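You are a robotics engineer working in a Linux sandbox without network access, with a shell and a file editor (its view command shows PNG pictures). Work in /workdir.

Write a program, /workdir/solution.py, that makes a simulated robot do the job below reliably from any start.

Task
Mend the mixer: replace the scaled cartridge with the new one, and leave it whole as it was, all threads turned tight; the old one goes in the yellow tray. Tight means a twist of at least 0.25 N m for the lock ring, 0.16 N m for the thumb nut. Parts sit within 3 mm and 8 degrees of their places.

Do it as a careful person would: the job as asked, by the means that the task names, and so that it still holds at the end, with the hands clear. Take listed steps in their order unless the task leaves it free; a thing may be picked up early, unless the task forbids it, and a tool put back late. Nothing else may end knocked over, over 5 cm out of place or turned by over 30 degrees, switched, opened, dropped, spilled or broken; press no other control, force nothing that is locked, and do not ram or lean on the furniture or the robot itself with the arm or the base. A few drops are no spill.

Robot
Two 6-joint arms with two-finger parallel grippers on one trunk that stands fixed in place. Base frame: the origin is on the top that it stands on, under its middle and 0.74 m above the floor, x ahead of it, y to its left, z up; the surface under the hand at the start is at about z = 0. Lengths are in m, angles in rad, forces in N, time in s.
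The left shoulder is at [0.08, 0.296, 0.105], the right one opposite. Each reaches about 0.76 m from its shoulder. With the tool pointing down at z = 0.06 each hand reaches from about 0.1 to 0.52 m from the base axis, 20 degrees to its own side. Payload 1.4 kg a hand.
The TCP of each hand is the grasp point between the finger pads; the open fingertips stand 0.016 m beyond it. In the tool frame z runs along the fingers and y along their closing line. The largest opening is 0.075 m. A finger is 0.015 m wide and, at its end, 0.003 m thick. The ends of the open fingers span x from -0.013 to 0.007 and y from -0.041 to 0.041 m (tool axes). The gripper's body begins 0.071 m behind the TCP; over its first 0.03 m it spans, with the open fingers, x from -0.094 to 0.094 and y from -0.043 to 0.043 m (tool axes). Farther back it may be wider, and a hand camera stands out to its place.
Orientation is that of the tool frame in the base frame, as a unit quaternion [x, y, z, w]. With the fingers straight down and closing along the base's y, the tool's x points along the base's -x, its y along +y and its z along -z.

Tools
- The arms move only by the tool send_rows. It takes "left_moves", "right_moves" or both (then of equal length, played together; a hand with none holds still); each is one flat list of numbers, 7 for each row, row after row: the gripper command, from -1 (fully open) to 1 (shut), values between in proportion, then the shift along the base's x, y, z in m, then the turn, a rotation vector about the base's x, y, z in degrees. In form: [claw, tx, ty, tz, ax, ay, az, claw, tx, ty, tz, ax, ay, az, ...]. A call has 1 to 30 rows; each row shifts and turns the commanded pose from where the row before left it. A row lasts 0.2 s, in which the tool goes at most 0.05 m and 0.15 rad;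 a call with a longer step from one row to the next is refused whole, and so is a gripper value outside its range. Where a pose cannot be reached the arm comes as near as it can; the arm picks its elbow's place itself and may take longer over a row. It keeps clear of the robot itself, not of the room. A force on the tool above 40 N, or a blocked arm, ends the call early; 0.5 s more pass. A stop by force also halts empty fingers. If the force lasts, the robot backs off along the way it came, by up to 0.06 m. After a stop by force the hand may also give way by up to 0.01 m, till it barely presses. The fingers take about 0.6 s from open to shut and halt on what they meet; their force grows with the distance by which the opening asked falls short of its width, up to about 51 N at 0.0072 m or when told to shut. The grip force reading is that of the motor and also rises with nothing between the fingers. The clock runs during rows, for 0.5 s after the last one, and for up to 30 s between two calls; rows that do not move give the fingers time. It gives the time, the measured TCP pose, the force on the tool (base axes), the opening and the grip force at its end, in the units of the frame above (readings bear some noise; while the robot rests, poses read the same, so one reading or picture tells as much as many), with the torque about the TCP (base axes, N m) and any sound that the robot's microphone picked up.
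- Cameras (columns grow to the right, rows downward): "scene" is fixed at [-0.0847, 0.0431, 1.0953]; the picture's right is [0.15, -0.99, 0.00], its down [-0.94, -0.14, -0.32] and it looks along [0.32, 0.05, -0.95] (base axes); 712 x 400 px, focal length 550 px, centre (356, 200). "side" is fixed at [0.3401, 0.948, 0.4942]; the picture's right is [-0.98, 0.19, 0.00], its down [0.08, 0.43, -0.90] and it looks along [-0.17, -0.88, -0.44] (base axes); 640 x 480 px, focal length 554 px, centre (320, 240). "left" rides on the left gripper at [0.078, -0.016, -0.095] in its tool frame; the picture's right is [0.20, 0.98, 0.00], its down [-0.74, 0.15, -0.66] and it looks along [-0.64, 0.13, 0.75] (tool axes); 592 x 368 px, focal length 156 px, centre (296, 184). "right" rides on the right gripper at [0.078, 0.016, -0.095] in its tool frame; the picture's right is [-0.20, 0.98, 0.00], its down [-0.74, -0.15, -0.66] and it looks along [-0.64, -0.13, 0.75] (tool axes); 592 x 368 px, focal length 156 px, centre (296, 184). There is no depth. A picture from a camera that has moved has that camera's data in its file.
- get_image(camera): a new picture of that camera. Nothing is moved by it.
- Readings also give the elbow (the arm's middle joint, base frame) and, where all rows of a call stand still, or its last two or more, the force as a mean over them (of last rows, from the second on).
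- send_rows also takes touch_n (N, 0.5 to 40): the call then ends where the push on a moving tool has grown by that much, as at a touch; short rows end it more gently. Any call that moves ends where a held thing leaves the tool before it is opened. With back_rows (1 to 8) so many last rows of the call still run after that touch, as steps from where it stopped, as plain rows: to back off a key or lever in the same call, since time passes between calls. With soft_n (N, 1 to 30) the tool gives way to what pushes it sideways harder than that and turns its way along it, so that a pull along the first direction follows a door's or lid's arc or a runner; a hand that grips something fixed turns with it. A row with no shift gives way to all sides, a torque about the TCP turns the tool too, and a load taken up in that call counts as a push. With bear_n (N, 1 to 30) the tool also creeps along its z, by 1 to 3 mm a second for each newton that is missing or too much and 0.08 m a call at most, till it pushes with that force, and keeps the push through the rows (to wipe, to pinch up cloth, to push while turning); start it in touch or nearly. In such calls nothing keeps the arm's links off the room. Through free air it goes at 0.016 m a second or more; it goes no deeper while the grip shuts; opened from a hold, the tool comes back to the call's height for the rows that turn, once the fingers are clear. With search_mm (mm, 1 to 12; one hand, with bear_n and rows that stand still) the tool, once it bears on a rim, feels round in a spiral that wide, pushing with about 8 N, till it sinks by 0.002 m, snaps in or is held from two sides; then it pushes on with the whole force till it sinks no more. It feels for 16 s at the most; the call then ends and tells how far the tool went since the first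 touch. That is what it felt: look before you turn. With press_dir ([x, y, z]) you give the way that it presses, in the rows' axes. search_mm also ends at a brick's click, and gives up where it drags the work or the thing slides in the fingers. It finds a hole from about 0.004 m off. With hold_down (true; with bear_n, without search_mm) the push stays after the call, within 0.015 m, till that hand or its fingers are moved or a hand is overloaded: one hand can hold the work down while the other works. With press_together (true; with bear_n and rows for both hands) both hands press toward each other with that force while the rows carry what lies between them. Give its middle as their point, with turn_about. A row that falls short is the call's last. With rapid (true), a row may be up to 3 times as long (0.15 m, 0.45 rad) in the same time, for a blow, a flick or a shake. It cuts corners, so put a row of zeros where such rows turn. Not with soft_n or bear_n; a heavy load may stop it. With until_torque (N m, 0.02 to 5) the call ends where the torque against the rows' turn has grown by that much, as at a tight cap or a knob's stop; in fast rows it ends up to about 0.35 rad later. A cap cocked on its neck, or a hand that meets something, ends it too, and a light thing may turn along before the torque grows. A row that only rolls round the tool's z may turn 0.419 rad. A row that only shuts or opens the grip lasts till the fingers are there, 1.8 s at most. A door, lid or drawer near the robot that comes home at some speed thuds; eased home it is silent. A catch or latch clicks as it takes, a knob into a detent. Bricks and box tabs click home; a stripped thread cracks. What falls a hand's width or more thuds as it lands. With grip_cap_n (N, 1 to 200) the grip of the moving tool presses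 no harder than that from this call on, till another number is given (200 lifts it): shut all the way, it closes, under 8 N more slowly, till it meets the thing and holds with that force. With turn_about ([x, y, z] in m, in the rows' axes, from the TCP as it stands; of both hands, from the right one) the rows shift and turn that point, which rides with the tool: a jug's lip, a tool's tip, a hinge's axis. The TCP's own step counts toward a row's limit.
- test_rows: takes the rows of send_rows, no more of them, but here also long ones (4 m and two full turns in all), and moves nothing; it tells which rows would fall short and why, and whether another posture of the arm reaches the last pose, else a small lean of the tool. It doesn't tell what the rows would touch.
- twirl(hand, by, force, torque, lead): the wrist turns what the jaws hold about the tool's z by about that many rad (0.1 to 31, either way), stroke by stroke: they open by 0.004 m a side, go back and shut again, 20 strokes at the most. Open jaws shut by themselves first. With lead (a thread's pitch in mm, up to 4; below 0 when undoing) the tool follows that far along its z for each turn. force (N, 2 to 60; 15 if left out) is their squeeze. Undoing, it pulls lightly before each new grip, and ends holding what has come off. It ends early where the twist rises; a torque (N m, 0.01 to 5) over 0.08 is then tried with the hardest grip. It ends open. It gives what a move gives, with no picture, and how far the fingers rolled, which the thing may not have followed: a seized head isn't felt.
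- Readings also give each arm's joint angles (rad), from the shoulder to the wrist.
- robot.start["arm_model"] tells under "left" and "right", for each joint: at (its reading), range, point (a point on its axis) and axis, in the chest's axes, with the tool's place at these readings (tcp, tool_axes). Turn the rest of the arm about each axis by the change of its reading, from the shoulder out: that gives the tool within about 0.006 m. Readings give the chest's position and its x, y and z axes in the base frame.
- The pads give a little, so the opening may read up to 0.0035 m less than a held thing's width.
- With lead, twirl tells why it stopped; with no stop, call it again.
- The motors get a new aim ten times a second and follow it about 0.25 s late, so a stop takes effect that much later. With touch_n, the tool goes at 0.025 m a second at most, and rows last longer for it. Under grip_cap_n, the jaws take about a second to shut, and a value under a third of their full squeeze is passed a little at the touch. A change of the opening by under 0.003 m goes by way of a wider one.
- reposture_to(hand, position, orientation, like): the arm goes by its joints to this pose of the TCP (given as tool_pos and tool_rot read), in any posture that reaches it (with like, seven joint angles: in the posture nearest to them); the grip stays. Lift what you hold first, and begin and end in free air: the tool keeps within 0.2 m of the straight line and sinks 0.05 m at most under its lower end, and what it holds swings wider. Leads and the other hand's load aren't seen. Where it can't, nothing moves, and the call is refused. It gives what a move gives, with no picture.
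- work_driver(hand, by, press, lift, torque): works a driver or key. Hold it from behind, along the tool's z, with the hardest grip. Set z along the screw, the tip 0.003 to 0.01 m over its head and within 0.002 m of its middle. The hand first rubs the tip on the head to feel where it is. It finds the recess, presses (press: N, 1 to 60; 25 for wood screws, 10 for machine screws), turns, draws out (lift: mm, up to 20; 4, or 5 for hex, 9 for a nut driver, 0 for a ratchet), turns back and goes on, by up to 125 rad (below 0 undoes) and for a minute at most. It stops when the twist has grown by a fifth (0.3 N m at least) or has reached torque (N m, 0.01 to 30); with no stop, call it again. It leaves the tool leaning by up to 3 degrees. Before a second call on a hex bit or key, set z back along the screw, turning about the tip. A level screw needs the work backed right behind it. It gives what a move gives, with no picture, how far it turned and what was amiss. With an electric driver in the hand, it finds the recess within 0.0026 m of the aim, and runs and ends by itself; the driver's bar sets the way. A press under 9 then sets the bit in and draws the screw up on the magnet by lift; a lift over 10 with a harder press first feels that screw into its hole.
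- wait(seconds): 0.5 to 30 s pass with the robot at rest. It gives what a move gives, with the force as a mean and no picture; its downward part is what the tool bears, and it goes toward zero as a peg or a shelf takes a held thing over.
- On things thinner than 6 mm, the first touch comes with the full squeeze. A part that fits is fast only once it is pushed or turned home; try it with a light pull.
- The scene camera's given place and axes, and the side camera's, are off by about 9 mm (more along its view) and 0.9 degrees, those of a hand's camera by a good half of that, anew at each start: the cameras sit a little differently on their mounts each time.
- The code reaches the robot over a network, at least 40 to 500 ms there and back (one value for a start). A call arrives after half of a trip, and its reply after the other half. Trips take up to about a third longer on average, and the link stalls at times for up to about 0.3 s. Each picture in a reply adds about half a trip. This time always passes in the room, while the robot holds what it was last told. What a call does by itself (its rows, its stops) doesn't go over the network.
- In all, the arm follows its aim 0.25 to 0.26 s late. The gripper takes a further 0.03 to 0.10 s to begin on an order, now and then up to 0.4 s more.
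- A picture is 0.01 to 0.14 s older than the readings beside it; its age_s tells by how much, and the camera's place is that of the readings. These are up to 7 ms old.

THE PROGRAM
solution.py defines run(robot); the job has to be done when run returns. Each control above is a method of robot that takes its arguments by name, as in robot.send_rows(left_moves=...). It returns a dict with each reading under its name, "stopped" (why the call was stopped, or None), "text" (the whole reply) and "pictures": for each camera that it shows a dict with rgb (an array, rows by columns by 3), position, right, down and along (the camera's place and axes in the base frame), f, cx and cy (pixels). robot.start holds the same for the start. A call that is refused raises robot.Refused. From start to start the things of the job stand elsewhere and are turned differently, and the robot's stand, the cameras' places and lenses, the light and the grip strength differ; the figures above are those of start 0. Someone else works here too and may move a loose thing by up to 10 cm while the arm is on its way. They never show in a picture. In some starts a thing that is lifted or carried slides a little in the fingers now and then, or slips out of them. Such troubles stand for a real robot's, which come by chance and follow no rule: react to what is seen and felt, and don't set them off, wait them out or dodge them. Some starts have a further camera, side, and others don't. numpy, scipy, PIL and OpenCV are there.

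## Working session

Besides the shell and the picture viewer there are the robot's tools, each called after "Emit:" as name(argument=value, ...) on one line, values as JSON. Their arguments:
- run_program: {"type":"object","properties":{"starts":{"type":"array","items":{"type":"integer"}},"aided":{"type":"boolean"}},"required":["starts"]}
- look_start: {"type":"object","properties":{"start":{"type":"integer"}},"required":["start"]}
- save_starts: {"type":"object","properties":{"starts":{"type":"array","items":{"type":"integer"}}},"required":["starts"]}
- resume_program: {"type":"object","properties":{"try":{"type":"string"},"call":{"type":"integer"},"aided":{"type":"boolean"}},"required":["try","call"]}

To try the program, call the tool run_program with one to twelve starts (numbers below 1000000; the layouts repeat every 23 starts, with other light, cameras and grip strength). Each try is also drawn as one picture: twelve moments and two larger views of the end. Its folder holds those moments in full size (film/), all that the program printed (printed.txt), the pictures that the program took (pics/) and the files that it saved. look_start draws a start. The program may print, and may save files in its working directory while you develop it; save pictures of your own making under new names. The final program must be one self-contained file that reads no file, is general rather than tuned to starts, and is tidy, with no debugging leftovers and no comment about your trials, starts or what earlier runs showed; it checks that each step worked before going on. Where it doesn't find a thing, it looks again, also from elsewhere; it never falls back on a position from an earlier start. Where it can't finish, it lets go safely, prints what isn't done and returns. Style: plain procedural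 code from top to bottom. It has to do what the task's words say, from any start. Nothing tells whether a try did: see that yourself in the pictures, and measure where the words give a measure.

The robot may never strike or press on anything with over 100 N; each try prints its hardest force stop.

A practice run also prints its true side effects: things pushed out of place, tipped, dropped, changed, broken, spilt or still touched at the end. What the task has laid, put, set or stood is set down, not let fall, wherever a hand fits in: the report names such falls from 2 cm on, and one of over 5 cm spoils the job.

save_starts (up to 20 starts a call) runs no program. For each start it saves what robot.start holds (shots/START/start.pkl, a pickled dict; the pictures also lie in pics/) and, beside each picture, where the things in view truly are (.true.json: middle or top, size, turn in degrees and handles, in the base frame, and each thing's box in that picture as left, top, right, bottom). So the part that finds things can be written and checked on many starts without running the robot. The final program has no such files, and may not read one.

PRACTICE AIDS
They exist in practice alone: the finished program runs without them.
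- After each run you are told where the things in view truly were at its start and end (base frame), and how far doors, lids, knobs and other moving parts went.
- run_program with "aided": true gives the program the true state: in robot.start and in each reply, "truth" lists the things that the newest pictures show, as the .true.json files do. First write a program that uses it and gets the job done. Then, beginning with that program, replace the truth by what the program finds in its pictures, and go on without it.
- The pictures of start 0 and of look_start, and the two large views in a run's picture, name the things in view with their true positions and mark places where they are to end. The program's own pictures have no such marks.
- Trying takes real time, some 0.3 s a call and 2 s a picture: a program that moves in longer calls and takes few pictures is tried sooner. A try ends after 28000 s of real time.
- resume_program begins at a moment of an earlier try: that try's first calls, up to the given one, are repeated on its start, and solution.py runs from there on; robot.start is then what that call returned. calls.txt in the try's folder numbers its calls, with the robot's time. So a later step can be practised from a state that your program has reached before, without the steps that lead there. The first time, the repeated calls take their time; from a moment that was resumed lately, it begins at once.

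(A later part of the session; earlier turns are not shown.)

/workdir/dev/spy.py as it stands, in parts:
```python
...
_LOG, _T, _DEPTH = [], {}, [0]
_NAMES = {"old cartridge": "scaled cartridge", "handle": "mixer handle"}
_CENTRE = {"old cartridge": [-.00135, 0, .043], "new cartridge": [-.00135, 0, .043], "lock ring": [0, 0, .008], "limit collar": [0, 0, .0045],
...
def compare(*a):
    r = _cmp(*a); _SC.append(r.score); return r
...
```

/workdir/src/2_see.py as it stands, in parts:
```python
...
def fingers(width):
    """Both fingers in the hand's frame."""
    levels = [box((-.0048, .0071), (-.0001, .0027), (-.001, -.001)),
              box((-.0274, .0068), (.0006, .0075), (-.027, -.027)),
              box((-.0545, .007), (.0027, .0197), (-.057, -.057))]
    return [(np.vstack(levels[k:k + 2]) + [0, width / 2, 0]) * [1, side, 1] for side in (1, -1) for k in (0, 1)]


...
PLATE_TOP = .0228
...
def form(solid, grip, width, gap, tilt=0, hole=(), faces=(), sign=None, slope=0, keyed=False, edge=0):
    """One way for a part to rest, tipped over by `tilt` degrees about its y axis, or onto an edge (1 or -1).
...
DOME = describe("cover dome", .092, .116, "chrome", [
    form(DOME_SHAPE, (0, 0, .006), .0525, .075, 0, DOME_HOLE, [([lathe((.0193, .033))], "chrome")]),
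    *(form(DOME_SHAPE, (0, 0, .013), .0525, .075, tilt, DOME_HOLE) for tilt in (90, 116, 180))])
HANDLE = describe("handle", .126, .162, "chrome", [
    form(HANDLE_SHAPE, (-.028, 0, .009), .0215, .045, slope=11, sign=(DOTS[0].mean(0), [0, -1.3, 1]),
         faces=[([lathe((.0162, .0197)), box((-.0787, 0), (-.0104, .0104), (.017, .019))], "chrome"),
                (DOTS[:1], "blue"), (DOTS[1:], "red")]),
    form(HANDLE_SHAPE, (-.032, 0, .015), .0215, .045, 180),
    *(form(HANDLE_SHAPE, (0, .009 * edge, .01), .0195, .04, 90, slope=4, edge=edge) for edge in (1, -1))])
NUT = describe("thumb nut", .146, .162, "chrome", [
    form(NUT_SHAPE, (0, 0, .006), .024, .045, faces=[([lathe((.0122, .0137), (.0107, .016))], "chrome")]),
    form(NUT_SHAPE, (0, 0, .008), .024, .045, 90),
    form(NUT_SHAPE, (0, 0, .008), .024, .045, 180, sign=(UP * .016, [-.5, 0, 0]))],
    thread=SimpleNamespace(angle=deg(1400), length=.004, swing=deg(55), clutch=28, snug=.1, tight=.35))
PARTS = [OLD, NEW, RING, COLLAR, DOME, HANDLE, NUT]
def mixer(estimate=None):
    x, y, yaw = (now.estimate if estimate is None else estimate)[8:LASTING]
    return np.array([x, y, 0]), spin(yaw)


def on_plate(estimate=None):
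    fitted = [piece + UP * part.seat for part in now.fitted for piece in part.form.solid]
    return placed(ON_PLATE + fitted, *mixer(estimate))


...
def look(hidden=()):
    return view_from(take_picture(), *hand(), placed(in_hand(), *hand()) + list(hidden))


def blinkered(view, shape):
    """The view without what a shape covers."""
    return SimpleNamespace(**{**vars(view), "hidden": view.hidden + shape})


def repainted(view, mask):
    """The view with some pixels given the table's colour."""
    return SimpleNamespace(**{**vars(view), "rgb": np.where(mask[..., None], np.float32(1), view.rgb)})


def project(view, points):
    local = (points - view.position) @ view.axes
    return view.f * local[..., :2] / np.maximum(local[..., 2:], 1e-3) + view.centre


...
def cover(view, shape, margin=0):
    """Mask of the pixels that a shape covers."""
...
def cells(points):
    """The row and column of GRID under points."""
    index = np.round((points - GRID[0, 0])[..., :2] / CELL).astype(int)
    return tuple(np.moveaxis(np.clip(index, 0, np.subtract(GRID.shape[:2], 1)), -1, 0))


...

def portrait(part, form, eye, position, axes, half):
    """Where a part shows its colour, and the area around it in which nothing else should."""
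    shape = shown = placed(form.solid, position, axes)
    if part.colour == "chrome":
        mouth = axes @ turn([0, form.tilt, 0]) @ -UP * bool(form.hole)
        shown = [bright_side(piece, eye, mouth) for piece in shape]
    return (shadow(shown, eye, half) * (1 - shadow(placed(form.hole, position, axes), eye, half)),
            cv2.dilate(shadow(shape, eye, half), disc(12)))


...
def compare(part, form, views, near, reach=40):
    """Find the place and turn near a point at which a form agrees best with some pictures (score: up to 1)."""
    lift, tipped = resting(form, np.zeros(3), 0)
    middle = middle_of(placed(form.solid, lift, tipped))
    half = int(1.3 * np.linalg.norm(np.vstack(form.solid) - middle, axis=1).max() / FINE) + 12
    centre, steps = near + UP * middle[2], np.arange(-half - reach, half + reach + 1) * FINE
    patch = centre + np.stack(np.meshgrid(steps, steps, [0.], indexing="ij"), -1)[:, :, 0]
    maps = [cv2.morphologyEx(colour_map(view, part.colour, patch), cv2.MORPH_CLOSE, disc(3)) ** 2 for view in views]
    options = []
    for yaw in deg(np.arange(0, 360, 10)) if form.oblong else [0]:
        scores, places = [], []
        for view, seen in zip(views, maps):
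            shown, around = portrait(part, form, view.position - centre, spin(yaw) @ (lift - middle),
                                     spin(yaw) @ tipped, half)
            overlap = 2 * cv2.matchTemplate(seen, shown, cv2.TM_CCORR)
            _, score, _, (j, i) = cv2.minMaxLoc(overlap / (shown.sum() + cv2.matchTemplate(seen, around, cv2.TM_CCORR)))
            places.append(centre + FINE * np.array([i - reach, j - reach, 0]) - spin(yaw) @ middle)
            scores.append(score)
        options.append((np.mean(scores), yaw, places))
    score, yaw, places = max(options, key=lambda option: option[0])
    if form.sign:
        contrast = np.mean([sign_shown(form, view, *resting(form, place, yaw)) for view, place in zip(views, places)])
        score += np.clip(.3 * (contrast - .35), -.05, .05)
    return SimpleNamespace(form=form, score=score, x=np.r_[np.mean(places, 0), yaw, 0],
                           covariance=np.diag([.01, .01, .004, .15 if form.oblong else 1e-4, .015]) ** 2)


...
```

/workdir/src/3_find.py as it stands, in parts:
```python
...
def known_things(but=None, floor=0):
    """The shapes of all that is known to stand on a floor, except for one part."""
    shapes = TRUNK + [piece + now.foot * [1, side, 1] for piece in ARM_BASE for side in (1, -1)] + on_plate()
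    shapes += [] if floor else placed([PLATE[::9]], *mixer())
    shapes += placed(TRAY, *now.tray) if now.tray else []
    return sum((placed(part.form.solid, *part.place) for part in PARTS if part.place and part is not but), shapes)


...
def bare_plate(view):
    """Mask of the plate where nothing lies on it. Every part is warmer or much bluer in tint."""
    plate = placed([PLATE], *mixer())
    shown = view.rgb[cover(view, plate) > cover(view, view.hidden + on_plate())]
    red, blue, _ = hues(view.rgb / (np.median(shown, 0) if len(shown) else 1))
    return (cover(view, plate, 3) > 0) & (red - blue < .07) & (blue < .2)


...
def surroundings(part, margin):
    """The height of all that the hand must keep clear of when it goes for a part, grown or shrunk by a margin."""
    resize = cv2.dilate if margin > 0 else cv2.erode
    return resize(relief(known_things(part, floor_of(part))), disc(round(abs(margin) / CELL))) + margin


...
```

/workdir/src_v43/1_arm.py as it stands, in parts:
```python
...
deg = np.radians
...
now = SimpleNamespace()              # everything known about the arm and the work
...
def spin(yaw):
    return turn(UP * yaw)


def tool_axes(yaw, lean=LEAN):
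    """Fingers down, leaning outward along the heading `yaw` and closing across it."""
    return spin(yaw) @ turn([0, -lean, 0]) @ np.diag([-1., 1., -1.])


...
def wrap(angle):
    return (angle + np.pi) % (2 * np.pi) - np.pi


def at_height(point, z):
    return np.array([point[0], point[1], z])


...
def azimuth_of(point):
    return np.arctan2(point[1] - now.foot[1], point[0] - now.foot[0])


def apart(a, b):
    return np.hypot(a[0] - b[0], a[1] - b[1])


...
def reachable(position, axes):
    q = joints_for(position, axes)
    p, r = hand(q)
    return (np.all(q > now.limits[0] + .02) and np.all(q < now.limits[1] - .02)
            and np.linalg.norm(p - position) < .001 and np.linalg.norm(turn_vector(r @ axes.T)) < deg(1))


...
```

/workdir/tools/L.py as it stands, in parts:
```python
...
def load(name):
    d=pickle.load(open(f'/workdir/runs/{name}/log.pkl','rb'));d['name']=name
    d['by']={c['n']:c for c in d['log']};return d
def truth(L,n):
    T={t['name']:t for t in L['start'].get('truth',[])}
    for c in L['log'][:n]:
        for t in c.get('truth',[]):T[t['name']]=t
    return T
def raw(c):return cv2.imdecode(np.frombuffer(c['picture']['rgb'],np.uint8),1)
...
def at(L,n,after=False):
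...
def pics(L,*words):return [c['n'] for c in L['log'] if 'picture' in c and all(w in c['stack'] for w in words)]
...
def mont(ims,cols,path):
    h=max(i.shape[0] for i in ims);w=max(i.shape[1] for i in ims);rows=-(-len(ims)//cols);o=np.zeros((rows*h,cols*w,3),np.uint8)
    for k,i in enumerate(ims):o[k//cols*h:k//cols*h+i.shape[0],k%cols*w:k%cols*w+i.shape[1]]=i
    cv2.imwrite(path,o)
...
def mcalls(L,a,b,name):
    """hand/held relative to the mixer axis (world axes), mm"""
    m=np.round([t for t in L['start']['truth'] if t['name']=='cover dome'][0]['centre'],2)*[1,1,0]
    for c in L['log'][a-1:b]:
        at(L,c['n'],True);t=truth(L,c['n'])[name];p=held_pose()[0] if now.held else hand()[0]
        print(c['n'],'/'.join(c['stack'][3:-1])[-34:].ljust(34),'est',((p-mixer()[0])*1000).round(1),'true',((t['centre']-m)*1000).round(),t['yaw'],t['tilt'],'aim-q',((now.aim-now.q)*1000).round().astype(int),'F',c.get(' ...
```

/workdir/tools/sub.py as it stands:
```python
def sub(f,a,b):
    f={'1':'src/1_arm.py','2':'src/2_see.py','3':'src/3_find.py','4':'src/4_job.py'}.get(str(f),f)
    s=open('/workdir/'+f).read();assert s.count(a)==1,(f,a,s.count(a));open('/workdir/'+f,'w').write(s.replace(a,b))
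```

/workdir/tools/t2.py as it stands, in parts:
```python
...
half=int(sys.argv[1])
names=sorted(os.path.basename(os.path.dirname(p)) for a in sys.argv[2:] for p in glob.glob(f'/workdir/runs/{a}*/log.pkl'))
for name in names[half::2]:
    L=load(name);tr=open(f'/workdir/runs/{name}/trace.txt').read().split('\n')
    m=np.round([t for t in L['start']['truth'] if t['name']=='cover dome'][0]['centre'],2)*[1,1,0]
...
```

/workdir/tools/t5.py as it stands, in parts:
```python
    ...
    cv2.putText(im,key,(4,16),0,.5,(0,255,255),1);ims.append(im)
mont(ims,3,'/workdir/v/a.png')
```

```bash
cd /workdir && f(){ awk -v a=$2 -v b=$3 '$1>=a && $1<=b' runs/044_start$1/trace.txt | grep -v "search PLATE none\|locate\|press_down\|track" | cut -c1-200; }; f 2072 791 870; echo; f 2072 195 290
```

```text
 791   RAISE Mishap the old cartridge was dropped
 791  recover old cartridge t=1348
 794   let_go old cartridge [0.378, 0.224, 0.065] yaw -82.0 tilt 0 age 0
 804   close_on False w 0.0000 f 38 hand [-0.7,-0.4,115.6]
 807   let_go old cartridge [0.378, 0.224, 0.065] yaw -82.0 tilt 0 age 0
 807   stand_up old cartridge t=1367
 811    recognise 1 [0.57, 0.61] old cartridge/90 n=0 share 0.00 score 0.61 x [399.9,223.0,0.0] size 0.000 true-est [-62.1,-18.6,46.3] yaw 8 tilt 0 age 0
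 811    recognise 1 [0.58, 0.62] old cartridge/90 n=0 share 0.00 score 0.62 x [399.9,223.0,0.0] size 0.000 true-est [-62.1,-18.6,46.3] yaw 8 tilt 0 age 0
 811    recognise 1 [0.55, 0.61] old cartridge/90 n=0 share 0.00 score 0.61 x [398.9,222.0,0.0] size 0.000 true-est [-61.5,-17.3,46.3] yaw 8 tilt 0 age 0
 811    search none old cartridge [0.378, 0.224, 0.065] yaw -82.0 tilt 0 age 0
 811    recognise 1 [0.53, 0.57] old cartridge/90 n=0 share 0.00 score 0.57 x [429.5,229.3,22.8] size 0.000 true-est [-9.4,-0.7,23.5] yaw 178 tilt 0 age 0
 811    recognise 1 [0.43, 0.54] old cartridge/90 n=0 share 0.00 score 0.54 x [419.5,231.3,22.8] size 0.000 true-est [0.8,0.4,23.5] yaw 178 tilt 0 age 0
 814    recognise 1 [0.56, 0.73] old cartridge/90 n=0 share 0.00 score 0.73 x [255.4,270.4,0.0] size 0.000 true-est [129.0,-98.7,46.3] yaw -102 tilt 0 age 0
 814    recognise 1 [0.57, 0.73] old cartridge/90 n=0 share 0.00 score 0.73 x [262.1,274.5,0.0] size 0.000 true-est [129.1,-99.6,46.3] yaw -112 tilt 0 age 0
 814    recognise 1 [0.58, 0.73] old cartridge/90 n=0 share 0.00 score 0.73 x [262.1,274.5,0.0] size 0.000 true-est [129.1,-99.6,46.3] yaw -112 tilt 0 age 0
 814    search old cartridge/90 n=0 share 0.00 score 0.73 x [262.1,274.5,0.0] size 0.000 true-est [129.1,-99.6,46.3] yaw -112 tilt 0 age 0
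 814    choose_grip [180.0, 37.0, 0.048] roll -53
 819    recognise 2 [0.53, 0.72] old cartridge/90 n=0 share 0.00 score 0.72 x [256.3,268.2,0.0] size 0.000 true-est [114.2,-112.9,46.3] yaw -102 tilt 0 age 0
 819    inspect old cartridge/90 n=0 share 0.00 score 0.72 x [256.3,268.2,0.0] size 0.000 true-est [114.2,-112.9,46.3] yaw -102 tilt 0 age 0
 819    take old cartridge t=1387
 819     choose_grip [180.0, 29.0, 0.048] roll -61
 827     feel_table z -0.1 lowest 1.4 old cartridge/90 n=0 share 0.00 score 0.72 x [256.3,268.2,-0.1] size 0.000 true-est [126.2,99.2,46.5] yaw -102 tilt 0 age 6
 831     close_on False w 0.0001 f 37 hand [228.1,286.7,15.0]
 834     let_go old cartridge [0.378, 0.224, 0.065] yaw -82.0 tilt 0 age 13
 838    recognise 1 [0.53, 0.56] old cartridge/90 n=0 share 0.00 score 0.56 x [397.5,223.3,0.0] size 0.000 true-est [-62.3,-1.8,46.3] yaw 18 tilt 0 age 0
 838    search none old cartridge [0.378, 0.224, 0.065] yaw -82.0 tilt 0 age 0
 838    recognise 1 [0.46, 0.47] old cartridge/90 n=0 share 0.00 score 0.47 x [426.2,223.0,22.8] size 0.000 true-est [-5.2,0.2,23.5] yaw -172 tilt 0 age 0
 841    recognise 1 [0.57, 0.73] old cartridge/90 n=0 share 0.00 score 0.73 x [264.1,271.5,0.0] size 0.000 true-est [111.8,-114.2,46.3] yaw -112 tilt 0 age 0
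 841    recognise 1 [0.57, 0.73] old cartridge/90 n=0 share 0.00 score 0.73 x [263.1,273.5,0.0] size 0.000 true-est [112.3,-116.3,46.3] yaw -112 tilt 0 age 0
 841    recognise 1 [0.54, 0.72] old cartridge/90 n=0 share 0.00 score 0.72 x [264.1,270.5,0.0] size 0.000 true-est [112.0,-113.2,46.3] yaw -112 tilt 0 age 0
 841    search old cartridge/90 n=0 share 0.00 score 0.73 x [264.1,271.5,0.0] size 0.000 true-est [111.8,-114.2,46.3] yaw -112 tilt 0 age 0
 841    choose_grip [180.0, 37.0, 0.048] roll -52
 846    recognise 2 [0.53, 0.72] old cartridge/90 n=0 share 0.00 score 0.72 x [256.8,267.7,0.0] size 0.000 true-est [115.8,-110.2,46.3] yaw -102 tilt 0 age 0
 846    inspect old cartridge/90 n=0 share 0.00 score 0.72 x [256.8,267.7,0.0] size 0.000 true-est [115.8,-110.2,46.3] yaw -102 tilt 0 age 0
 846    take old cartridge t=1432
 846     choose_grip [180.0, 29.0, 0.048] roll -61
 855     feel_table z -0.2 lowest 1.3 old cartridge/90 n=0 share 0.00 score 0.72 x [256.8,267.7,-0.2] size 0.000 true-est [126.0,98.3,46.5] yaw -102 tilt 0 age 7
 859     close_on False w 0.0000 f 42 hand [227.7,286.6,15.0]
 862     let_go old cartridge [0.378, 0.224, 0.065] yaw -82.0 tilt 0 age 14
 866    recognise 1 [0.53, 0.57] old cartridge/90 n=0 share 0.00 score 0.57 x [392.5,224.3,0.0] size 0.000 true-est [-57.2,-2.2,46.3] yaw 18 tilt 0 age 0
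 866    search none old cartridge [0.378, 0.224, 0.065] yaw -82.0 tilt 0 age 0
 866    recognise 1 [0.46, 0.48] old cartridge/90 n=0 share 0.00 score 0.48 x [428.2,221.0,22.8] size 0.000 true-est [-7.5,1.8,23.5] yaw -172 tilt 0 age 0
 869    recognise 1 [0.58, 0.73] old cartridge/90 n=0 share 0.00 score 0.73 x [264.1,271.5,0.0] size 0.000 true-est [111.5,-114.4,46.3] yaw -112 tilt 0 age 0
 869    recognise 1 [0.58, 0.74] old cartridge/90 n=0 share 0.00 score 0.74 x [263.1,273.5,0.0] size 0.000 true-est [112.0,-116.6,46.3] yaw -112 tilt 0 age 0
 869    recognise 1 [0.59, 0.74] old cartridge/90 n=0 share 0.00 score 0.74 x [263.1,273.5,0.0] size 0.000 true-est [112.0,-116.6,46.3] yaw -112 tilt 0 age 0
 869    search old cartridge/90 n=0 share 0.00 score 0.74 x [263.1,273.5,0.0] size 0.000 true-est [112.0,-116.6,46.3] yaw -112 tilt 0 age 0
 869    choose_grip [0.0, -13.0, 0.048] roll 127

 195   RAISE Mishap the handle was dropped
 195  recover handle t=340
 198   let_go handle [0.277, 0.306, 0.028] yaw -35.0 tilt 90 age 0
 198   stand_up handle t=344
 202    recognise 1 [0.34, 0.39, 0.5, 0.51] handle/90 n=0 share 0.00 score 0.51 x [291.9,275.6,0.0] size 0.000 true-est [8.9,4.7,13.2] yaw 85 tilt 90 age 0
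 202    search none handle [0.277, 0.306, 0.028] yaw -35.0 tilt 90 age 0
 202    recognise 1 [0.47, 0.54, 0.76, 0.65] handle/90 n=0 share 0.00 score 0.76 x [302.9,302.9,22.8] size 0.000 true-est [7.4,-5.2,-9.6] yaw 85 tilt 90 age 0
 202    recognise 1 [0.41, 0.45, 0.47, 0.49] handle/90 n=0 share 0.00 score 0.49 x [350.1,195.2,22.8] size 0.000 true-est [-37.6,131.8,-9.6] yaw 5 tilt 90 age 0
 202    search PLATE handle/90 n=0 share 0.00 score 0.76 x [302.9,302.9,22.8] size 0.000 true-est [7.4,-5.2,-9.6] yaw 85 tilt 90 age 0
 202    choose_grip [0.0, 21.0, 0.0325] roll -31
 207    recognise 2 [0.44, 0.5, 0.67, 0.57] handle/90 n=0 share 0.00 score 0.67 x [301.4,302.8,22.8] size 0.000 true-est [5.6,-8.6,-9.6] yaw 85 tilt 90 age 0
 207    inspect handle/90 n=0 share 0.00 score 0.67 x [301.4,302.8,22.8] size 0.000 true-est [5.6,-8.6,-9.6] yaw 85 tilt 90 age 0
 207    take handle t=364
 207     choose_grip [0.0, 21.0, 0.0325] roll -31
 215     feel_table z 37.2 lowest 38.9 handle/90 n=0 share 0.00 score 0.67 x [301.4,302.8,37.2] size 0.000 true-est [10.3,0.5,-24.1] yaw 85 tilt 90 age 0
 219     close_on False w 0.0001 f 41 hand [295.8,296.2,59.3]
 222     let_go handle [0.277, 0.306, 0.028] yaw -35.0 tilt 90 age 0
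 226    recognise 1 [0.34, 0.39, 0.49, 0.51] handle/90 n=0 share 0.00 score 0.51 x [290.9,275.6,0.0] size 0.000 true-est [9.7,5.1,13.2] yaw 85 tilt 90 age 0
 226    search none handle [0.277, 0.306, 0.028] yaw -35.0 tilt 90 age 0
 226    recognise 1 [0.44, 0.5, 0.72, 0.58] handle/90 n=0 share 0.00 score 0.72 x [301.9,302.9,22.8] size 0.000 true-est [8.6,-4.9,-9.6] yaw 85 tilt 90 age 0
 226    recognise 1 [0.4, 0.45, 0.49, 0.5] handle/90 n=0 share 0.00 score 0.50 x [349.1,194.2,22.8] size 0.000 true-est [-41.9,131.1,-9.6] yaw 5 tilt 90 age 0
 226    search PLATE handle/90 n=0 share 0.00 score 0.72 x [301.9,302.9,22.8] size 0.000 true-est [8.6,-4.9,-9.6] yaw 85 tilt 90 age 0
 226    choose_grip [0.0, 21.0, 0.0325] roll -31
 231    recognise 2 [0.43, 0.5, 0.65, 0.56] handle/90 n=0 share 0.00 score 0.65 x [301.4,302.3,22.8] size 0.000 true-est [5.9,-8.2,-9.6] yaw 85 tilt 90 age 0
 231    inspect handle/90 n=0 share 0.00 score 0.65 x [301.4,302.3,22.8] size 0.000 true-est [5.9,-8.2,-9.6] yaw 85 tilt 90 age 0
 231    take handle t=410
 231     choose_grip [0.0, 21.0, 0.0325] roll -31
 239     feel_table z 37.6 lowest 39.2 handle/90 n=0 share 0.00 score 0.65 x [301.4,302.3,37.6] size 0.000 true-est [10.0,1.0,-24.4] yaw 85 tilt 90 age 0
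 243     close_on False w 0.0000 f 41 hand [295.3,294.9,59.1]
 246     let_go handle [0.277, 0.306, 0.028] yaw -35.0 tilt 90 age 0
 250    recognise 1 [0.34, 0.39, 0.49, 0.51] handle/90 n=0 share 0.00 score 0.51 x [289.9,277.6,0.0] size 0.000 true-est [10.7,3.1,13.2] yaw 85 tilt 90 age 0
 250    search none handle [0.277, 0.306, 0.028] yaw -35.0 tilt 90 age 0
 250    recognise 1 [0.46, 0.52, 0.76, 0.61] handle/90 n=0 share 0.00 score 0.76 x [302.9,303.9,22.8] size 0.000 true-est [7.6,-5.9,-9.6] yaw 85 tilt 90 age 0
 250    recognise 1 [0.4, 0.45, 0.48, 0.49] handle/90 n=0 share 0.00 score 0.49 x [350.1,195.2,22.8] size 0.000 true-est [-42.6,130.2,-9.6] yaw 5 tilt 90 age 0
 250    search PLATE handle/90 n=0 share 0.00 score 0.76 x [302.9,303.9,22.8] size 0.000 true-est [7.6,-5.9,-9.6] yaw 85 tilt 90 age 0
 250    choose_grip [0.0, 21.0, 0.0325] roll -31
 255    recognise 2 [0.44, 0.5, 0.66, 0.56] handle/90 n=0 share 0.00 score 0.66 x [302.4,302.3,22.8] size 0.000 true-est [5.0,-7.7,-9.6] yaw 85 tilt 90 age 0
 255    inspect handle/90 n=0 share 0.00 score 0.66 x [302.4,302.3,22.8] size 0.000 true-est [5.0,-7.7,-9.6] yaw 85 tilt 90 age 0
 255    take handle t=454
 255     choose_grip [0.0, 21.0, 0.0325] roll -31
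 262     feel_table z 38.7 lowest 40.3 handle/90 n=0 share 0.00 score 0.66 x [302.4,302.3,38.7] size 0.000 true-est [9.2,0.4,-25.5] yaw 85 tilt 90 age 0
 266     close_on False w 0.0000 f 42 hand [296.9,294.5,60.9]
 269     let_go handle [0.277, 0.306, 0.028] yaw -35.0 tilt 90 age 0
 273    recognise 1 [0.34, 0.39, 0.49, 0.51] handle/90 n=0 share 0.00 score 0.51 x [290.9,275.6,0.0] size 0.000 true-est [9.7,5.1,13.2] yaw 85 tilt 90 age 0
 273    search none handle [0.277, 0.306, 0.028] yaw -35.0 tilt 90 age 0
 273    recognise 1 [0.47, 0.53, 0.75, 0.63] handle/90 n=0 share 0.00 score 0.75 x [302.9,302.9,22.8] size 0.000 true-est [7.6,-4.9,-9.6] yaw 85 tilt 90 age 0
 273    recognise 1 [0.4, 0.45, 0.48, 0.5] handle/90 n=0 share 0.00 score 0.50 x [350.1,193.2,22.8] size 0.000 true-est [-43.1,132.1,-9.6] yaw 5 tilt 90 age 0
 273    search PLATE handle/90 n=0 share 0.00 score 0.75 x [302.9,302.9,22.8] size 0.000 true-est [7.6,-4.9,-9.6] yaw 85 tilt 90 age 0
 273    choose_grip [0.0, 21.0, 0.0325] roll -31
 278    recognise 2 [0.43, 0.49, 0.64, 0.56] handle/90 n=0 share 0.00 score 0.64 x [301.4,302.8,22.8] size 0.000 true-est [5.6,-8.6,-9.6] yaw 85 tilt 90 age 0
 278    inspect handle/90 n=0 share 0.00 score 0.64 x [301.4,302.8,22.8] size 0.000 true-est [5.6,-8.6,-9.6] yaw 85 tilt 90 age 0
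 278    take handle t=495
 278     choose_grip [0.0, 21.0, 0.0325] roll -31
 286     feel_table z 37.0 lowest 38.7 handle/90 n=0 share 0.00 score 0.64 x [301.4,302.8,37.0] size 0.000 true-est [10.3,0.5,-23.9] yaw 85 tilt 90 age 0
```

```bash
cd /workdir && cat > tools/t6.py <<'E'
exec(open('/workdir/tools/L.py').read())
def clear2(position, axes, gap, heights, hw):
    edges = [piece[:8] + (piece[8:] - piece[:8]) * t for piece in fingers(gap) for t in np.linspace(0, 1, 6)]
    body = np.mgrid[-.1:.1:11j, -hw:hw:7j, -.15:-.085:3j].reshape(3, -1).T
    points = np.vstack(edges + [body]) @ axes.T + position
    return np.all(points[:, 2] > heights[cells(points)])
for st,(dx,dy) in ((2070,(.02,.042)),(2072,(.016,-.063)),(2079,(.015,.056)),(2082,(.006,-.064)),(2086,(-.003,-.067)),(2091,(.005,.06)),(2075,(-.017,-.065))):
    L=load(f'044_start{st}');n=pics(L,'search','recover')[0];at(L,n)
    NUT.place=(mixer()[0]+[dx,dy,PLATE_TOP],np.eye(3));point=NUT.place[0]+NUT.form.grip
    print(st,dx,dy,'az',round(np.degrees(azimuth_of(point))),'r',round(apart(point,now.foot),2))
    for hw in (.06,.046):
      for gap,margin in ((.037,.004),(.037,0),(.033,0)):
        h=surroundings(NUT,margin);o=[]
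        for lean in (13,21,29,37,45,-21,-29,-37):
            ys=[int(round(np.degrees(wrap(y-azimuth_of(point))))) for y in deg(np.arange(-180,180,10)) if clear2(point,tool_axes(y,deg(lean)),gap,h,hw) and reachable(point,tool_axes(y,deg(lean)))]
            if ys:o.append((lean,ys))
        print('   ',hw,gap,margin,o)
E
python3 tools/t6.py; grep -h -A3 "hold" runs/03[89]*/trace.txt runs/04[12]*/trace.txt | grep -c free_spot;  grep -h "choose_grip" runs/03[89]*/trace.txt runs/04[12]*/trace.txt | sed 's/.*, \(.*\), .*/\1/' | sort | uniq -c | sort -rn | head
```

```text
247
    458 13.0
     30 0.0
     10 21.0
      8 -13.0
      2  489    choose_grip [100.  13.] roll 0
      1 37.0
      1 29.0
      1  759     choose_grip [80. 13.] roll -4
      1  752    choose_grip [80. 13.] roll -4
      1  714     choose_grip [ 0. 13.] roll -0Traceback (most recent call last):
  File "/workdir/tools/t6.py", line 8, in <module>
    L=load(f'044_start{st}');n=pics(L,'search','recover')[0];at(L,n)
                               ~~~~~~~~~~~~~~~~~~~~~~~~~~^^^
IndexError: list index out of range
```

```bash
cd /workdir && sed -i "s/pics(L,'search','recover')/pics(L,'find','recover')/" tools/t6.py && python3 tools/t6.py
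```

```text
2070 0.02 0.042 az -17 r 0.2
    0.06 0.037 0.004 [(37, [-83]), (45, [-73]), (-37, [57, 67, 77, 87, 97, 107])]
    0.06 0.037 0 [(37, [-83, -73]), (45, [-73, -63, -53]), (-29, [67, 97]), (-37, [37, 47, 57, 67, 77, 87, 97, 107, 117])]
    0.06 0.033 0 [(37, [-83, -73]), (45, [-73, -63, -53]), (-29, [67, 97]), (-37, [37, 47, 57, 67, 77, 87, 97, 107, 117])]
    0.046 0.037 0.004 [(37, [-83]), (45, [-73]), (-37, [57, 67, 77, 87, 97, 107])]
    0.046 0.037 0 [(37, [-83, -73]), (45, [-73, -63, -53]), (-37, [37, 47, 57, 67, 77, 87, 97, 107, 117])]
    0.046 0.033 0 [(37, [-83, -73]), (45, [-73, -63, -53]), (-37, [37, 47, 57, 67, 77, 87, 97, 107, 117])]
2072 0.016 -0.063 az -20 r 0.31
    0.06 0.037 0.004 [(29, [100]), (37, [90]), (45, [90]), (-29, [-80, -70, -60, -50]), (-37, [-90, -80, -70])]
    0.06 0.037 0 [(29, [90, 100]), (37, [90]), (45, [90]), (-29, [-90, -80, -70, -60, -50]), (-37, [-90, -80, -70])]
    0.06 0.033 0 [(29, [90, 100]), (37, [90]), (45, [90]), (-29, [-90, -80, -70, -60, -50]), (-37, [-90, -80, -70])]
    0.046 0.037 0.004 [(29, [100]), (37, [90]), (45, [90]), (-29, [-90, -80, -70, -60, -50]), (-37, [-90, -80, -70])]
    0.046 0.037 0 [(29, [90, 100]), (37, [80, 90]), (45, [90]), (-29, [-90, -80, -70, -60, -50]), (-37, [-100, -90, -80, -70])]
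    0.046 0.033 0 [(29, [90, 100]), (37, [80, 90]), (45, [90]), (-29, [-90, -80, -70, -60, -50]), (-37, [-100, -90, -80, -70])]
2079 0.015 0.056 az -20 r 0.31
    0.06 0.037 0.004 [(29, [-100, -90, -80, -70]), (37, [-90, -80, -70, -60, -50]), (45, [-90, -80, -70, -60, -50, -40, -30]), (-29, [70, 80, 90, 100, 110]), (-37, [70, 80, 90, 100, 110, 120, 130])]
    0.06 0.037 0 [(29, [-100, -90, -80, -70, -60]), (37, [-90, -80, -70, -60, -50, -40]), (45, [-90, -80, -70, -60, -50, -40, -30]), (-29, [60, 70, 80, 90, 100, 110, 120]), (-37, [70, 80, 90, 100, 110, 120, 130])]
    0.06 0.033 0 [(29, [-100, -90, -80, -70, -60]), (37, [-90, -80, -70, -60, -50, -40]), (45, [-90, -80, -70, -60, -50, -40, -30, -20]), (-29, [60, 70, 80, 90, 100, 110, 120]), (-37, [70, 80, 90, 100, 110, 120, 130])]
    0.046 0.037 0.004 [(29, [-100, -90, -80, -70]), (37, [-90, -80, -70, -60, -50]), (45, [-90, -80, -70, -60, -50, -40, -30]), (-29, [70, 80, 90, 100, 110, 120]), (-37, [70, 80, 90, 100, 110, 120, 130])]
    0.046 0.037 0 [(29, [-100, -90, -80, -70, -60]), (37, [-90, -80, -70, -60, -50, -40]), (45, [-90, -80, -70, -60, -50, -40, -30]), (-29, [70, 80, 90, 100, 110, 120]), (-37, [70, 80, 90, 100, 110, 120, 130])]
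    0.046 0.033 0 [(29, [-100, -90, -80, -70, -60]), (37, [-90, -80, -70, -60, -50, -40]), (45, [-90, -80, -70, -60, -50, -40, -30, -20]), (-29, [70, 80, 90, 100, 110, 120]), (-37, [70, 80, 90, 100, 110, 120, 130])]
2082 0.006 -0.064 az -37 r 0.35
    0.06 0.037 0.004 [(37, [97]), (45, [77, 87]), (-29, [-63]), (-37, [-83, -73])]
    0.06 0.037 0 [(37, [87, 97]), (45, [67, 77, 87]), (-29, [-73, -63]), (-37, [-93, -83, -73])]
    0.06 0.033 0 [(37, [87, 97]), (45, [67, 77, 87]), (-29, [-73, -63]), (-37, [-93, -83, -73])]
    0.046 0.037 0.004 [(37, [97]), (45, [77, 87]), (-29, [-73, -63]), (-37, [-103, -93, -83, -73])]
    0.046 0.037 0 [(29, [97]), (37, [77, 87, 97]), (45, [57, 67, 77, 87]), (-29, [-123, -83, -73, -63]), (-37, [-133, -113, -103, -93, -83, -73])]
    0.046 0.033 0 [(29, [97]), (37, [77, 87, 97]), (45, [47, 57, 67, 77, 87]), (-29, [-123, -83, -73, -63]), (-37, [-133, -113, -103, -93, -83, -73])]
2086 -0.003 -0.067 az -39 r 0.34
    0.06 0.037 0.004 [(37, [99]), (-29, [-71, -61, -51]), (-37, [-81, -71])]
    0.06 0.037 0 [(29, [99]), (37, [79, 89, 99]), (-29, [-81, -71, -61, -51]), (-37, [-101, -91, -81, -71])]
    0.06 0.033 0 [(29, [99]), (37, [79, 89, 99]), (-29, [-81, -71, -61, -51]), (-37, [-101, -91, -81, -71])]
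    0.046 0.037 0.004 [(29, [99]), (37, [89, 99]), (45, [89]), (-29, [-81, -71, -61, -51]), (-37, [-91, -81, -71])]
    0.046 0.037 0 [(29, [89, 99]), (37, [89, 99]), (45, [89]), (-29, [-131, -121, -91, -81, -71, -61, -51]), (-37, [-91, -81, -71])]
    0.046 0.033 0 [(29, [49, 89, 99]), (37, [89, 99]), (45, [89]), (-29, [-131, -121, -91, -81, -71, -61, -51]), (-37, [-91, -81, -71])]
2091 0.005 0.06 az -40 r 0.23
    0.06 0.037 0.004 [(29, [-70, -60, -50, -40]), (37, [-90, -80, -70, -60, -50, -40]), (45, [-80, -70, -60, -50, -40]), (-29, [100, 110, 120, 130, 140]), (-37, [70, 80, 90, 100, 110, 120, 130, 140])]
    0.06 0.037 0 [(29, [-90, -80, -70, -60, -50, -40]), (37, [-90, -80, -70, -60, -50, -40]), (45, [-80, -70, -60, -50, -40]), (-29, [90, 100, 110, 120, 130, 140]), (-37, [70, 80, 90, 100, 110, 120, 130, 140])]
    0.06 0.033 0 [(29, [-80, -70, -60, -50, -40]), (37, [-90, -80, -70, -60, -50, -40]), (45, [-80, -70, -60, -50, -40]), (-29, [90, 100, 110, 120, 130, 140]), (-37, [70, 80, 90, 100, 110, 120, 130, 140])]
    0.046 0.037 0.004 [(29, [-70, -60, -50, -40]), (37, [-90, -80, -70, -60, -50, -40]), (45, [-80, -70, -60, -50, -40]), (-29, [100, 110, 120, 130, 140]), (-37, [80, 90, 100, 110, 120, 130, 140])]
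    0.046 0.037 0 [(29, [-90, -80, -70, -60, -50, -40, -30]), (37, [-90, -80, -70, -60, -50, -40]), (45, [-80, -70, -60, -50, -40]), (-29, [90, 100, 110, 120, 130, 140]), (-37, [70, 80, 90, 100, 110, 120, 130, 140])]
    0.046 0.033 0 [(29, [-80, -70, -60, -50, -40, -30]), (37, [-90, -80, -70, -60, -50, -40]), (45, [-80, -70, -60, -50, -40]), (-29, [90, 100, 110, 120, 130, 140]), (-37, [70, 80, 90, 100, 110, 120, 130, 140])]
2075 -0.017 -0.065 az -49 r 0.28
    0.06 0.037 0.004 [(-29, [-51, -41, -31, -21]), (-37, [-71, -61, -51, -41])]
    0.06 0.037 0 [(37, [99]), (-29, [-61, -51, -41, -31, -21, -11]), (-37, [-81, -71, -61, -51, -41])]
    0.06 0.033 0 [(37, [99]), (-29, [-61, -51, -41, -31, -21, -11]), (-37, [-81, -71, -61, -51, -41])]
    0.046 0.037 0.004 [(37, [99]), (-29, [-61, -51, -41, -31, -21]), (-37, [-81, -71, -61, -51, -41])]
    0.046 0.037 0 [(29, [99]), (37, [89, 99]), (-29, [-81, -71, -61, -51, -41, -31, -21]), (-37, [-91, -81, -71, -61, -51, -41])]
    0.046 0.033 0 [(29, [99]), (37, [89, 99]), (-29, [-81, -71, -61, -51, -41, -31, -21]), (-37, [-91, -81, -71, -61, -51, -41])]
```

```bash
cd /workdir && f(){ awk -v a=$2 -v b=$3 '$1>=a && $1<=b' runs/044_start$1/trace.txt | grep -v "search PLATE none\|locate\|press_down\|search none" | cut -c1-190; echo; }; f 2079 127 170; f 2070 138 146; f 2072 130 138; f 2082 126 146; f 2091 137 161; f 2075 123 176
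```

```text
 127   !! ['take_off', 'grip', 'follow', 'send'] None ['heard: thud']
 127   RAISE Mishap the thumb nut was dropped
 127  recover thumb nut t=246
 130   let_go thumb nut [0.355, 0.206, 0.03] yaw -2.0 tilt 0 age 0
 139   close_on False w 0.0000 f 42 hand [1.1,-0.9,159.6]
 142   let_go thumb nut [0.355, 0.206, 0.03] yaw -2.0 tilt 0 age 0
 142   stand_up thumb nut t=264
 146    recognise 1 [0.77, 0.88, 0.71] thumb nut/90 n=0 share 0.00 score 0.88 x [341.5,202.7,22.8] size 0.000 true-est [3.6,7.7,-5.0] yaw 108 tilt 0 age 0
 146    search PLATE thumb nut/90 n=0 share 0.00 score 0.88 x [341.5,202.7,22.8] size 0.000 true-est [3.6,7.7,-5.0] yaw 108 tilt 0 age 0
 146    RAISE Mishap the thumb nut is out of reach
 146  recover thumb nut t=268
 148   let_go thumb nut [0.355, 0.206, 0.03] yaw -2.0 tilt 0 age 0
 148   stand_up thumb nut t=271
 170    recognise 1 [0.77, 0.77, 0.74] thumb nut/90 n=0 share 0.00 score 0.77 x [367.0,73.0,22.8] size 0.000 true-est [-111.2,73.1,-5.0] yaw -92 tilt 0 age 0
 170    search PLATE thumb nut/90 n=0 share 0.00 score 0.77 x [367.0,73.0,22.8] size 0.000 true-est [-111.2,73.1,-5.0] yaw -92 tilt 0 age 0
 170    RAISE Mishap the thumb nut is out of reach

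 138   RAISE Mishap the thumb nut was dropped
 138  recover thumb nut t=245
 141   let_go thumb nut [0.26, 0.242, 0.03] yaw -14.0 tilt 0 age 0
 141   stand_up thumb nut t=249
 145    recognise 1 [0.79, 0.79, 0.72] thumb nut/90 n=0 share 0.00 score 0.79 x [246.9,233.9,22.8] size 0.000 true-est [1.2,2.4,-5.0] yaw 36 tilt 0 age 0
 145    search PLATE thumb nut/90 n=0 share 0.00 score 0.79 x [246.9,233.9,22.8] size 0.000 true-est [1.2,2.4,-5.0] yaw 36 tilt 0 age 0
 145    RAISE Mishap the thumb nut is out of reach
 145  recover thumb nut t=254

 130   RAISE Mishap the thumb nut was dropped
 130  recover thumb nut t=248
 133   let_go thumb nut [0.356, 0.187, 0.03] yaw -3.0 tilt 0 age 0
 133   stand_up thumb nut t=253
 137    recognise 1 [0.8, 0.83, 0.76] thumb nut/90 n=0 share 0.00 score 0.83 x [339.1,199.0,22.8] size 0.000 true-est [12.2,-4.0,-5.0] yaw 117 tilt 0 age 0
 137    search PLATE thumb nut/90 n=0 share 0.00 score 0.83 x [339.1,199.0,22.8] size 0.000 true-est [12.2,-4.0,-5.0] yaw 117 tilt 0 age 0
 137    RAISE Mishap the thumb nut is out of reach
 137  recover thumb nut t=258

 126   RAISE Mishap the thumb nut was dropped
 126  recover thumb nut t=235
 129   let_go thumb nut [0.346, 0.086, 0.03] yaw -7.0 tilt 0 age 0
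 129   stand_up thumb nut t=240
 133    recognise 1 [0.5, 0.52, 0.44] thumb nut/90 n=0 share 0.00 score 0.52 x [334.0,77.1,22.8] size 0.000 true-est [5.1,6.5,-5.0] yaw 23 tilt 0 age 0
 136    recognise 1 [0.56, 0.55, 0.51] thumb nut/0 n=0 share 0.00 score 0.56 x [343.0,85.0,22.8] size 0.000 true-est [2.6,1.7,-0.8] yaw 0 tilt 0 age 0
 145    recognise 1 [0.74, 0.74, 0.71] thumb nut/0 n=0 share 0.00 score 0.74 x [345.0,80.0,22.8] size 0.000 true-est [-4.3,4.3,-0.8] yaw 0 tilt 0 age 0
 145    recognise 1 [0.75, 0.75, 0.71] thumb nut/90 n=0 share 0.00 score 0.75 x [345.1,78.9,22.8] size 0.000 true-est [2.4,6.9,-5.0] yaw -57 tilt 0 age 0
 145    search PLATE thumb nut/90 n=0 share 0.00 score 0.75 x [345.1,78.9,22.8] size 0.000 true-est [2.4,6.9,-5.0] yaw -57 tilt 0 age 0
 145    RAISE Mishap the thumb nut is out of reach
 145  recover thumb nut t=259

 137   RAISE Mishap the thumb nut was dropped
 137  recover thumb nut t=256
 140   let_go thumb nut [0.245, 0.16, 0.03] yaw 4.0 tilt 0 age 0
 140   stand_up thumb nut t=261
 144    recognise 1 [0.52, 0.56, 0.5] thumb nut/90 n=0 share 0.00 score 0.56 x [652.5,220.3,0.0] size 0.000 true-est [-282.7,-310.3,17.8] yaw 74 tilt 0 age 0
 144    recognise 1 [0.91, 0.91, 0.82] thumb nut/0 n=0 share 0.00 score 0.91 x [238.0,153.0,22.8] size 0.000 true-est [1.0,9.8,-0.8] yaw 0 tilt 0 age 0
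 144    search PLATE thumb nut/0 n=0 share 0.00 score 0.91 x [238.0,153.0,22.8] size 0.000 true-est [1.0,9.8,-0.8] yaw 0 tilt 0 age 0
 144    choose_grip [-80.0, 37.0, 0.045] roll -40
 149    recognise 2 [0.85, 0.87, 0.79] thumb nut/90 n=0 share 0.00 score 0.87 x [232.9,163.1,22.8] size 0.000 true-est [5.6,5.2,-5.0] yaw 144 tilt 0 age 0
 149    track thumb nut/90 n=0 share 0.00 score 0.87 x [232.9,163.1,22.8] size 0.000 true-est [5.6,5.2,-5.0] yaw 144 tilt 0 age 0
 149    track thumb nut/90 n=0 share 0.00 score 0.87 x [232.9,163.1,22.8] size 0.000 true-est [5.6,5.2,-5.0] yaw 144 tilt 0 age 0
 149    inspect thumb nut/90 n=0 share 0.00 score 0.87 x [232.9,163.1,22.8] size 0.000 true-est [5.6,5.2,-5.0] yaw 144 tilt 0 age 0
 149    take thumb nut t=274
 149     RAISE Mishap the thumb nut is out of reach
 149  recover thumb nut t=274
 152   let_go thumb nut [0.245, 0.16, 0.03] yaw 4.0 tilt 0 age 0
 152   stand_up thumb nut t=279
 156    recognise 1 [0.91, 0.91, 0.83] thumb nut/0 n=0 share 0.00 score 0.91 x [239.0,154.0,22.8] size 0.000 true-est [1.0,8.4,-0.8] yaw 0 tilt 0 age 0
 156    search PLATE thumb nut/0 n=0 share 0.00 score 0.91 x [239.0,154.0,22.8] size 0.000 true-est [1.0,8.4,-0.8] yaw 0 tilt 0 age 0
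 156    choose_grip [-80.0, 37.0, 0.045] roll -41
 161    recognise 2 [0.84, 0.86, 0.78] thumb nut/90 n=0 share 0.00 score 0.86 x [235.3,163.0,22.8] size 0.000 true-est [5.0,6.6,-5.0] yaw 164 tilt 0 age 0
 161    track thumb nut/90 n=0 share 0.00 score 0.86 x [235.3,163.0,22.8] size 0.000 true-est [5.0,6.6,-5.0] yaw 164 tilt 0 age 0
 161    track thumb nut/90 n=0 share 0.00 score 0.86 x [235.3,163.0,22.8] size 0.000 true-est [5.0,6.6,-5.0] yaw 164 tilt 0 age 0
 161    inspect thumb nut/90 n=0 share 0.00 score 0.86 x [235.3,163.0,22.8] size 0.000 true-est [5.0,6.6,-5.0] yaw 164 tilt 0 age 0
 161    take thumb nut t=292
 161     RAISE Mishap the thumb nut is out of reach

 123   RAISE Mishap the thumb nut was dropped
 123  recover thumb nut t=249
 126   let_go thumb nut [0.273, 0.085, 0.03] yaw -5.0 tilt 0 age 0
 126   stand_up thumb nut t=254
 130    recognise 1 [0.72, 0.71, 0.66] thumb nut/0 n=0 share 0.00 score 0.72 x [245.0,91.0,22.8] size 0.000 true-est [22.9,17.2,-0.8] yaw 0 tilt 0 age 0
 130    search PLATE thumb nut/0 n=0 share 0.00 score 0.72 x [245.0,91.0,22.8] size 0.000 true-est [22.9,17.2,-0.8] yaw 0 tilt 0 age 0
 130    choose_grip [50.0, 37.0, 0.037] roll 98
 135    recognise 2 [0.32, 0.33, 0.28] thumb nut/90 n=0 share 0.00 score 0.33 x [237.6,72.9,22.8] size 0.000 true-est [12.5,40.2,-5.0] yaw -55 tilt 0 age 0
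 135    inspect none
 149    recognise 1 [0.46, 0.52, 0.39] thumb nut/90 n=0 share 0.00 score 0.52 x [-95.1,-9.9,0.0] size 0.000 true-est [125.5,354.0,17.8] yaw 125 tilt 0 age 0
 161    recognise 1 [0.38, 0.4, 0.32] thumb nut/90 n=0 share 0.00 score 0.40 x [431.9,-13.1,0.0] size 0.000 true-est [-123.3,143.8,17.8] yaw 45 tilt 0 age 0
 176    RAISE Mishap the thumb nut is not to be seen
 176  recover thumb nut t=328
```

```bash
cd /workdir && python3 - <<'E'
exec(open('tools/sub.py').read())
sub(2,'''def portrait(part, form, eye, position, axes, half):''','''def portrait(form, mirrors, eye, position, axes, half):''')
sub(2,'''    if part.colour == "chrome":
        mouth''','''    if mirrors:
        mouth''')
sub(2,'''    options = []
    for yaw in deg(np.arange(0, 360, 10)) if form.oblong else [0]:''','''    options, mirrors = [], part.colour == "chrome" and not near[2]
    for yaw in deg(np.arange(0, 360, 10)) if form.oblong else [0]:''')
sub(2,'''portrait(part, form, view.position - centre, spin(yaw) @ (lift - middle),
                                     spin(yaw) @ tipped, half)''','''portrait(form, mirrors, view.position - centre, spin(yaw) @ (lift - middle),
                                     spin(yaw) @ tipped, half)''')
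E
cat > tools/t7.py <<'E'
"""form scores for parts on the plate, in far and close pictures"""
exec(open('/workdir/tools/L.py').read())
NM={"old cartridge": "scaled cartridge", "handle": "mixer handle"}
ims=[]
for name in sorted(os.path.basename(os.path.dirname(p)) for a in sys.argv[1:] for p in glob.glob(f'/workdir/runs/{a}*/log.pkl')):
    L=load(name);m=np.round([t for t in L['start']['truth'] if t['name']=='cover dome'][0]['centre'],2)*[1,1,0];cnt={}
    tr=open(f'/workdir/runs/{name}/trace.txt').read().split('\n')
    marks=[(int(l.split()[0]),l.split(None,2)[2].rsplit(' t=')[0]) for l in tr if ' stand_up ' in l]
    for n in pics(L,'stand_up','inspect'):
        pn=[p for k,p in marks if k<n][-1];part=[p for p in PARTS if p.name==pn][0]
        t=truth(L,n)[NM.get(pn,pn)]
        if part not in (NUT,DOME,HANDLE) or not .026<t['centre'][2]<.05:continue
        at(L,n);true=np.array(t['centre'])+(mixer()[0]-m);close='find' not in L['by'][n]['stack']
        cnt[pn,close]=cnt.get((pn,close),0)+1
        if cnt[pn,close]>3:continue
        v=look(on_plate());v=blinkered(repainted(v,bare_plate(v)),known_things(part,PLATE_TOP))
        print(name[9:],n,pn,t['tilt'],'close' if close else 'far',[round(float(compare(part,f,[v],at_height(true,PLATE_TOP),15).score),2) for f in part.forms])
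        if close:
            u,w=project(v,true).astype(int);u=np.clip(u,60,530);w=np.clip(w,60,305)
            b=np.uint8(np.clip(v.rgb*110,0,255))[...,::-1].copy();b[cover(v,v.hidden,2)>0]//=2
            a=np.hstack([raw(L['by'][n])[...,::-1][w-60:w+60,u-60:u+60],b[w-60:w+60,u-60:u+60]]);a=cv2.resize(a,None,fx=1.6,fy=1.6)
            cv2.putText(a,f'{name[9:]}:{n}',(4,16),0,.5,(0,255,255),1);ims.append(a)
mont(ims,5,'/workdir/v/a.png')
E
python3 tools/t7.py 044
```

```text
2070 145 thumb nut 0 far [0.74, 0.79, 0.69]
2070 151 thumb nut 0 far [0.75, 0.79, 0.69]
2070 154 thumb nut 0 far [0.51, 0.55, 0.45]
2070 237 cover dome 0 far [0.46, 0.48, 0.48, 0.41]
2070 240 cover dome 0 far [0.64, 0.64, 0.66, 0.55]
2070 243 cover dome 0 close [0.74, 0.78, 0.75, 0.63]
2070 245 cover dome 0 close [0.73, 0.73, 0.72, 0.61]
2071 147 thumb nut 0 far [0.3, 0.31, 0.26]
2071 150 thumb nut 0 far [0.31, 0.32, 0.26]
2071 153 thumb nut 0 far [0.39, 0.4, 0.34]
2071 168 thumb nut 0 close [0.81, 0.84, 0.75]
2071 170 thumb nut 0 close [0.28, 0.29, 0.23]
2071 294 thumb nut 0 close [0.81, 0.84, 0.75]
2071 387 handle 17 far [0.83, 0.81, 0.8, 0.81]
2071 390 handle 17 close [0.75, 0.7, 0.68, 0.67]
2071 392 handle 17 close [0.77, 0.73, 0.73, 0.74]
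2072 137 thumb nut 0 far [0.65, 0.7, 0.6]
2072 143 thumb nut 0 far [0.58, 0.62, 0.52]
2072 146 thumb nut 0 far [0.57, 0.62, 0.51]
2072 202 handle 90 far [0.46, 0.53, 0.69, 0.64]
2072 205 handle 90 close [0.46, 0.53, 0.69, 0.6]
2072 207 handle 90 close [0.4, 0.45, 0.5, 0.49]
2072 226 handle 90 far [0.42, 0.48, 0.63, 0.58]
2072 229 handle 90 close [0.44, 0.5, 0.67, 0.59]
2072 250 handle 90 far [0.45, 0.51, 0.67, 0.61]
2073 135 thumb nut 0 far [0.84, 0.87, 0.78]
2073 138 thumb nut 0 close [0.73, 0.76, 0.67]
2073 140 thumb nut 0 close [0.77, 0.8, 0.71]
2073 243 handle 11 far [0.49, 0.52, 0.55, 0.57]
2073 246 handle 11 far [0.86, 0.82, 0.79, 0.82]
2073 252 handle 11 far [0.44, 0.48, 0.53, 0.52]
2073 279 cover dome 0 far [0.61, 0.65, 0.65, 0.59]
2073 282 cover dome 0 close [0.52, 0.55, 0.56, 0.55]
2073 284 cover dome 0 close [0.57, 0.65, 0.66, 0.61]
2073 304 cover dome 0 far [0.54, 0.66, 0.64, 0.56]
2073 307 cover dome 0 close [0.53, 0.57, 0.59, 0.5]
2074 148 thumb nut 0 far [0.61, 0.68, 0.55]
2074 151 thumb nut 0 close [0.8, 0.82, 0.74]
2074 153 thumb nut 0 close [0.68, 0.72, 0.62]
2074 287 thumb nut 0 far [0.7, 0.75, 0.64]
2074 290 thumb nut 0 close [0.8, 0.82, 0.73]
2075 130 thumb nut 0 far [0.67, 0.69, 0.62]
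2075 133 thumb nut 0 close [0.32, 0.35, 0.27]
2075 135 thumb nut 0 close [0.28, 0.28, 0.23]
2075 140 thumb nut 0 far [0.67, 0.68, 0.61]
2075 143 thumb nut 0 far [0.31, 0.31, 0.26]
2075 185 thumb nut 0 close [0.5, 0.53, 0.45]
2077 129 thumb nut 0 far [0.82, 0.85, 0.75]
2077 132 thumb nut 0 close [0.73, 0.76, 0.68]
2077 134 thumb nut 0 close [0.71, 0.75, 0.65]
2079 146 thumb nut 0 far [0.6, 0.71, 0.55]
2079 152 thumb nut 0 far [0.54, 0.61, 0.48]
2079 155 thumb nut 0 far [0.64, 0.69, 0.59]
2079 216 cover dome 0 far [0.71, 0.7, 0.74, 0.63]
2079 219 cover dome 0 close [0.73, 0.79, 0.77, 0.65]
2079 221 cover dome 0 close [0.72, 0.73, 0.71, 0.62]
2082 133 thumb nut 0 far [0.49, 0.51, 0.44]
2082 136 thumb nut 0 far [0.54, 0.54, 0.49]
2082 139 thumb nut 0 far [0.6, 0.61, 0.55]
2086 135 thumb nut 0 far [0.51, 0.54, 0.46]
2086 138 thumb nut 0 far [0.49, 0.5, 0.44]
2086 141 thumb nut 0 far [0.59, 0.62, 0.54]
2086 295 cover dome 0 far [0.6, 0.57, 0.61, 0.51]
2086 298 cover dome 0 close [0.67, 0.67, 0.65, 0.56]
2086 300 cover dome 0 close [0.77, 0.72, 0.73, 0.65]
2089 135 thumb nut 0 far [0.68, 0.75, 0.62]
2089 138 thumb nut 0 close [0.73, 0.76, 0.67]
2089 140 thumb nut 0 close [0.65, 0.69, 0.6]
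2089 158 thumb nut 0 far [0.65, 0.73, 0.59]
2089 161 thumb nut 0 close [0.71, 0.76, 0.65]
2091 144 thumb nut 0 far [0.81, 0.85, 0.75]
2091 147 thumb nut 0 close [0.7, 0.73, 0.64]
2091 149 thumb nut 0 close [0.69, 0.75, 0.69]
2091 156 thumb nut 0 far [0.82, 0.86, 0.76]
2091 159 thumb nut 0 close [0.68, 0.71, 0.62]
```

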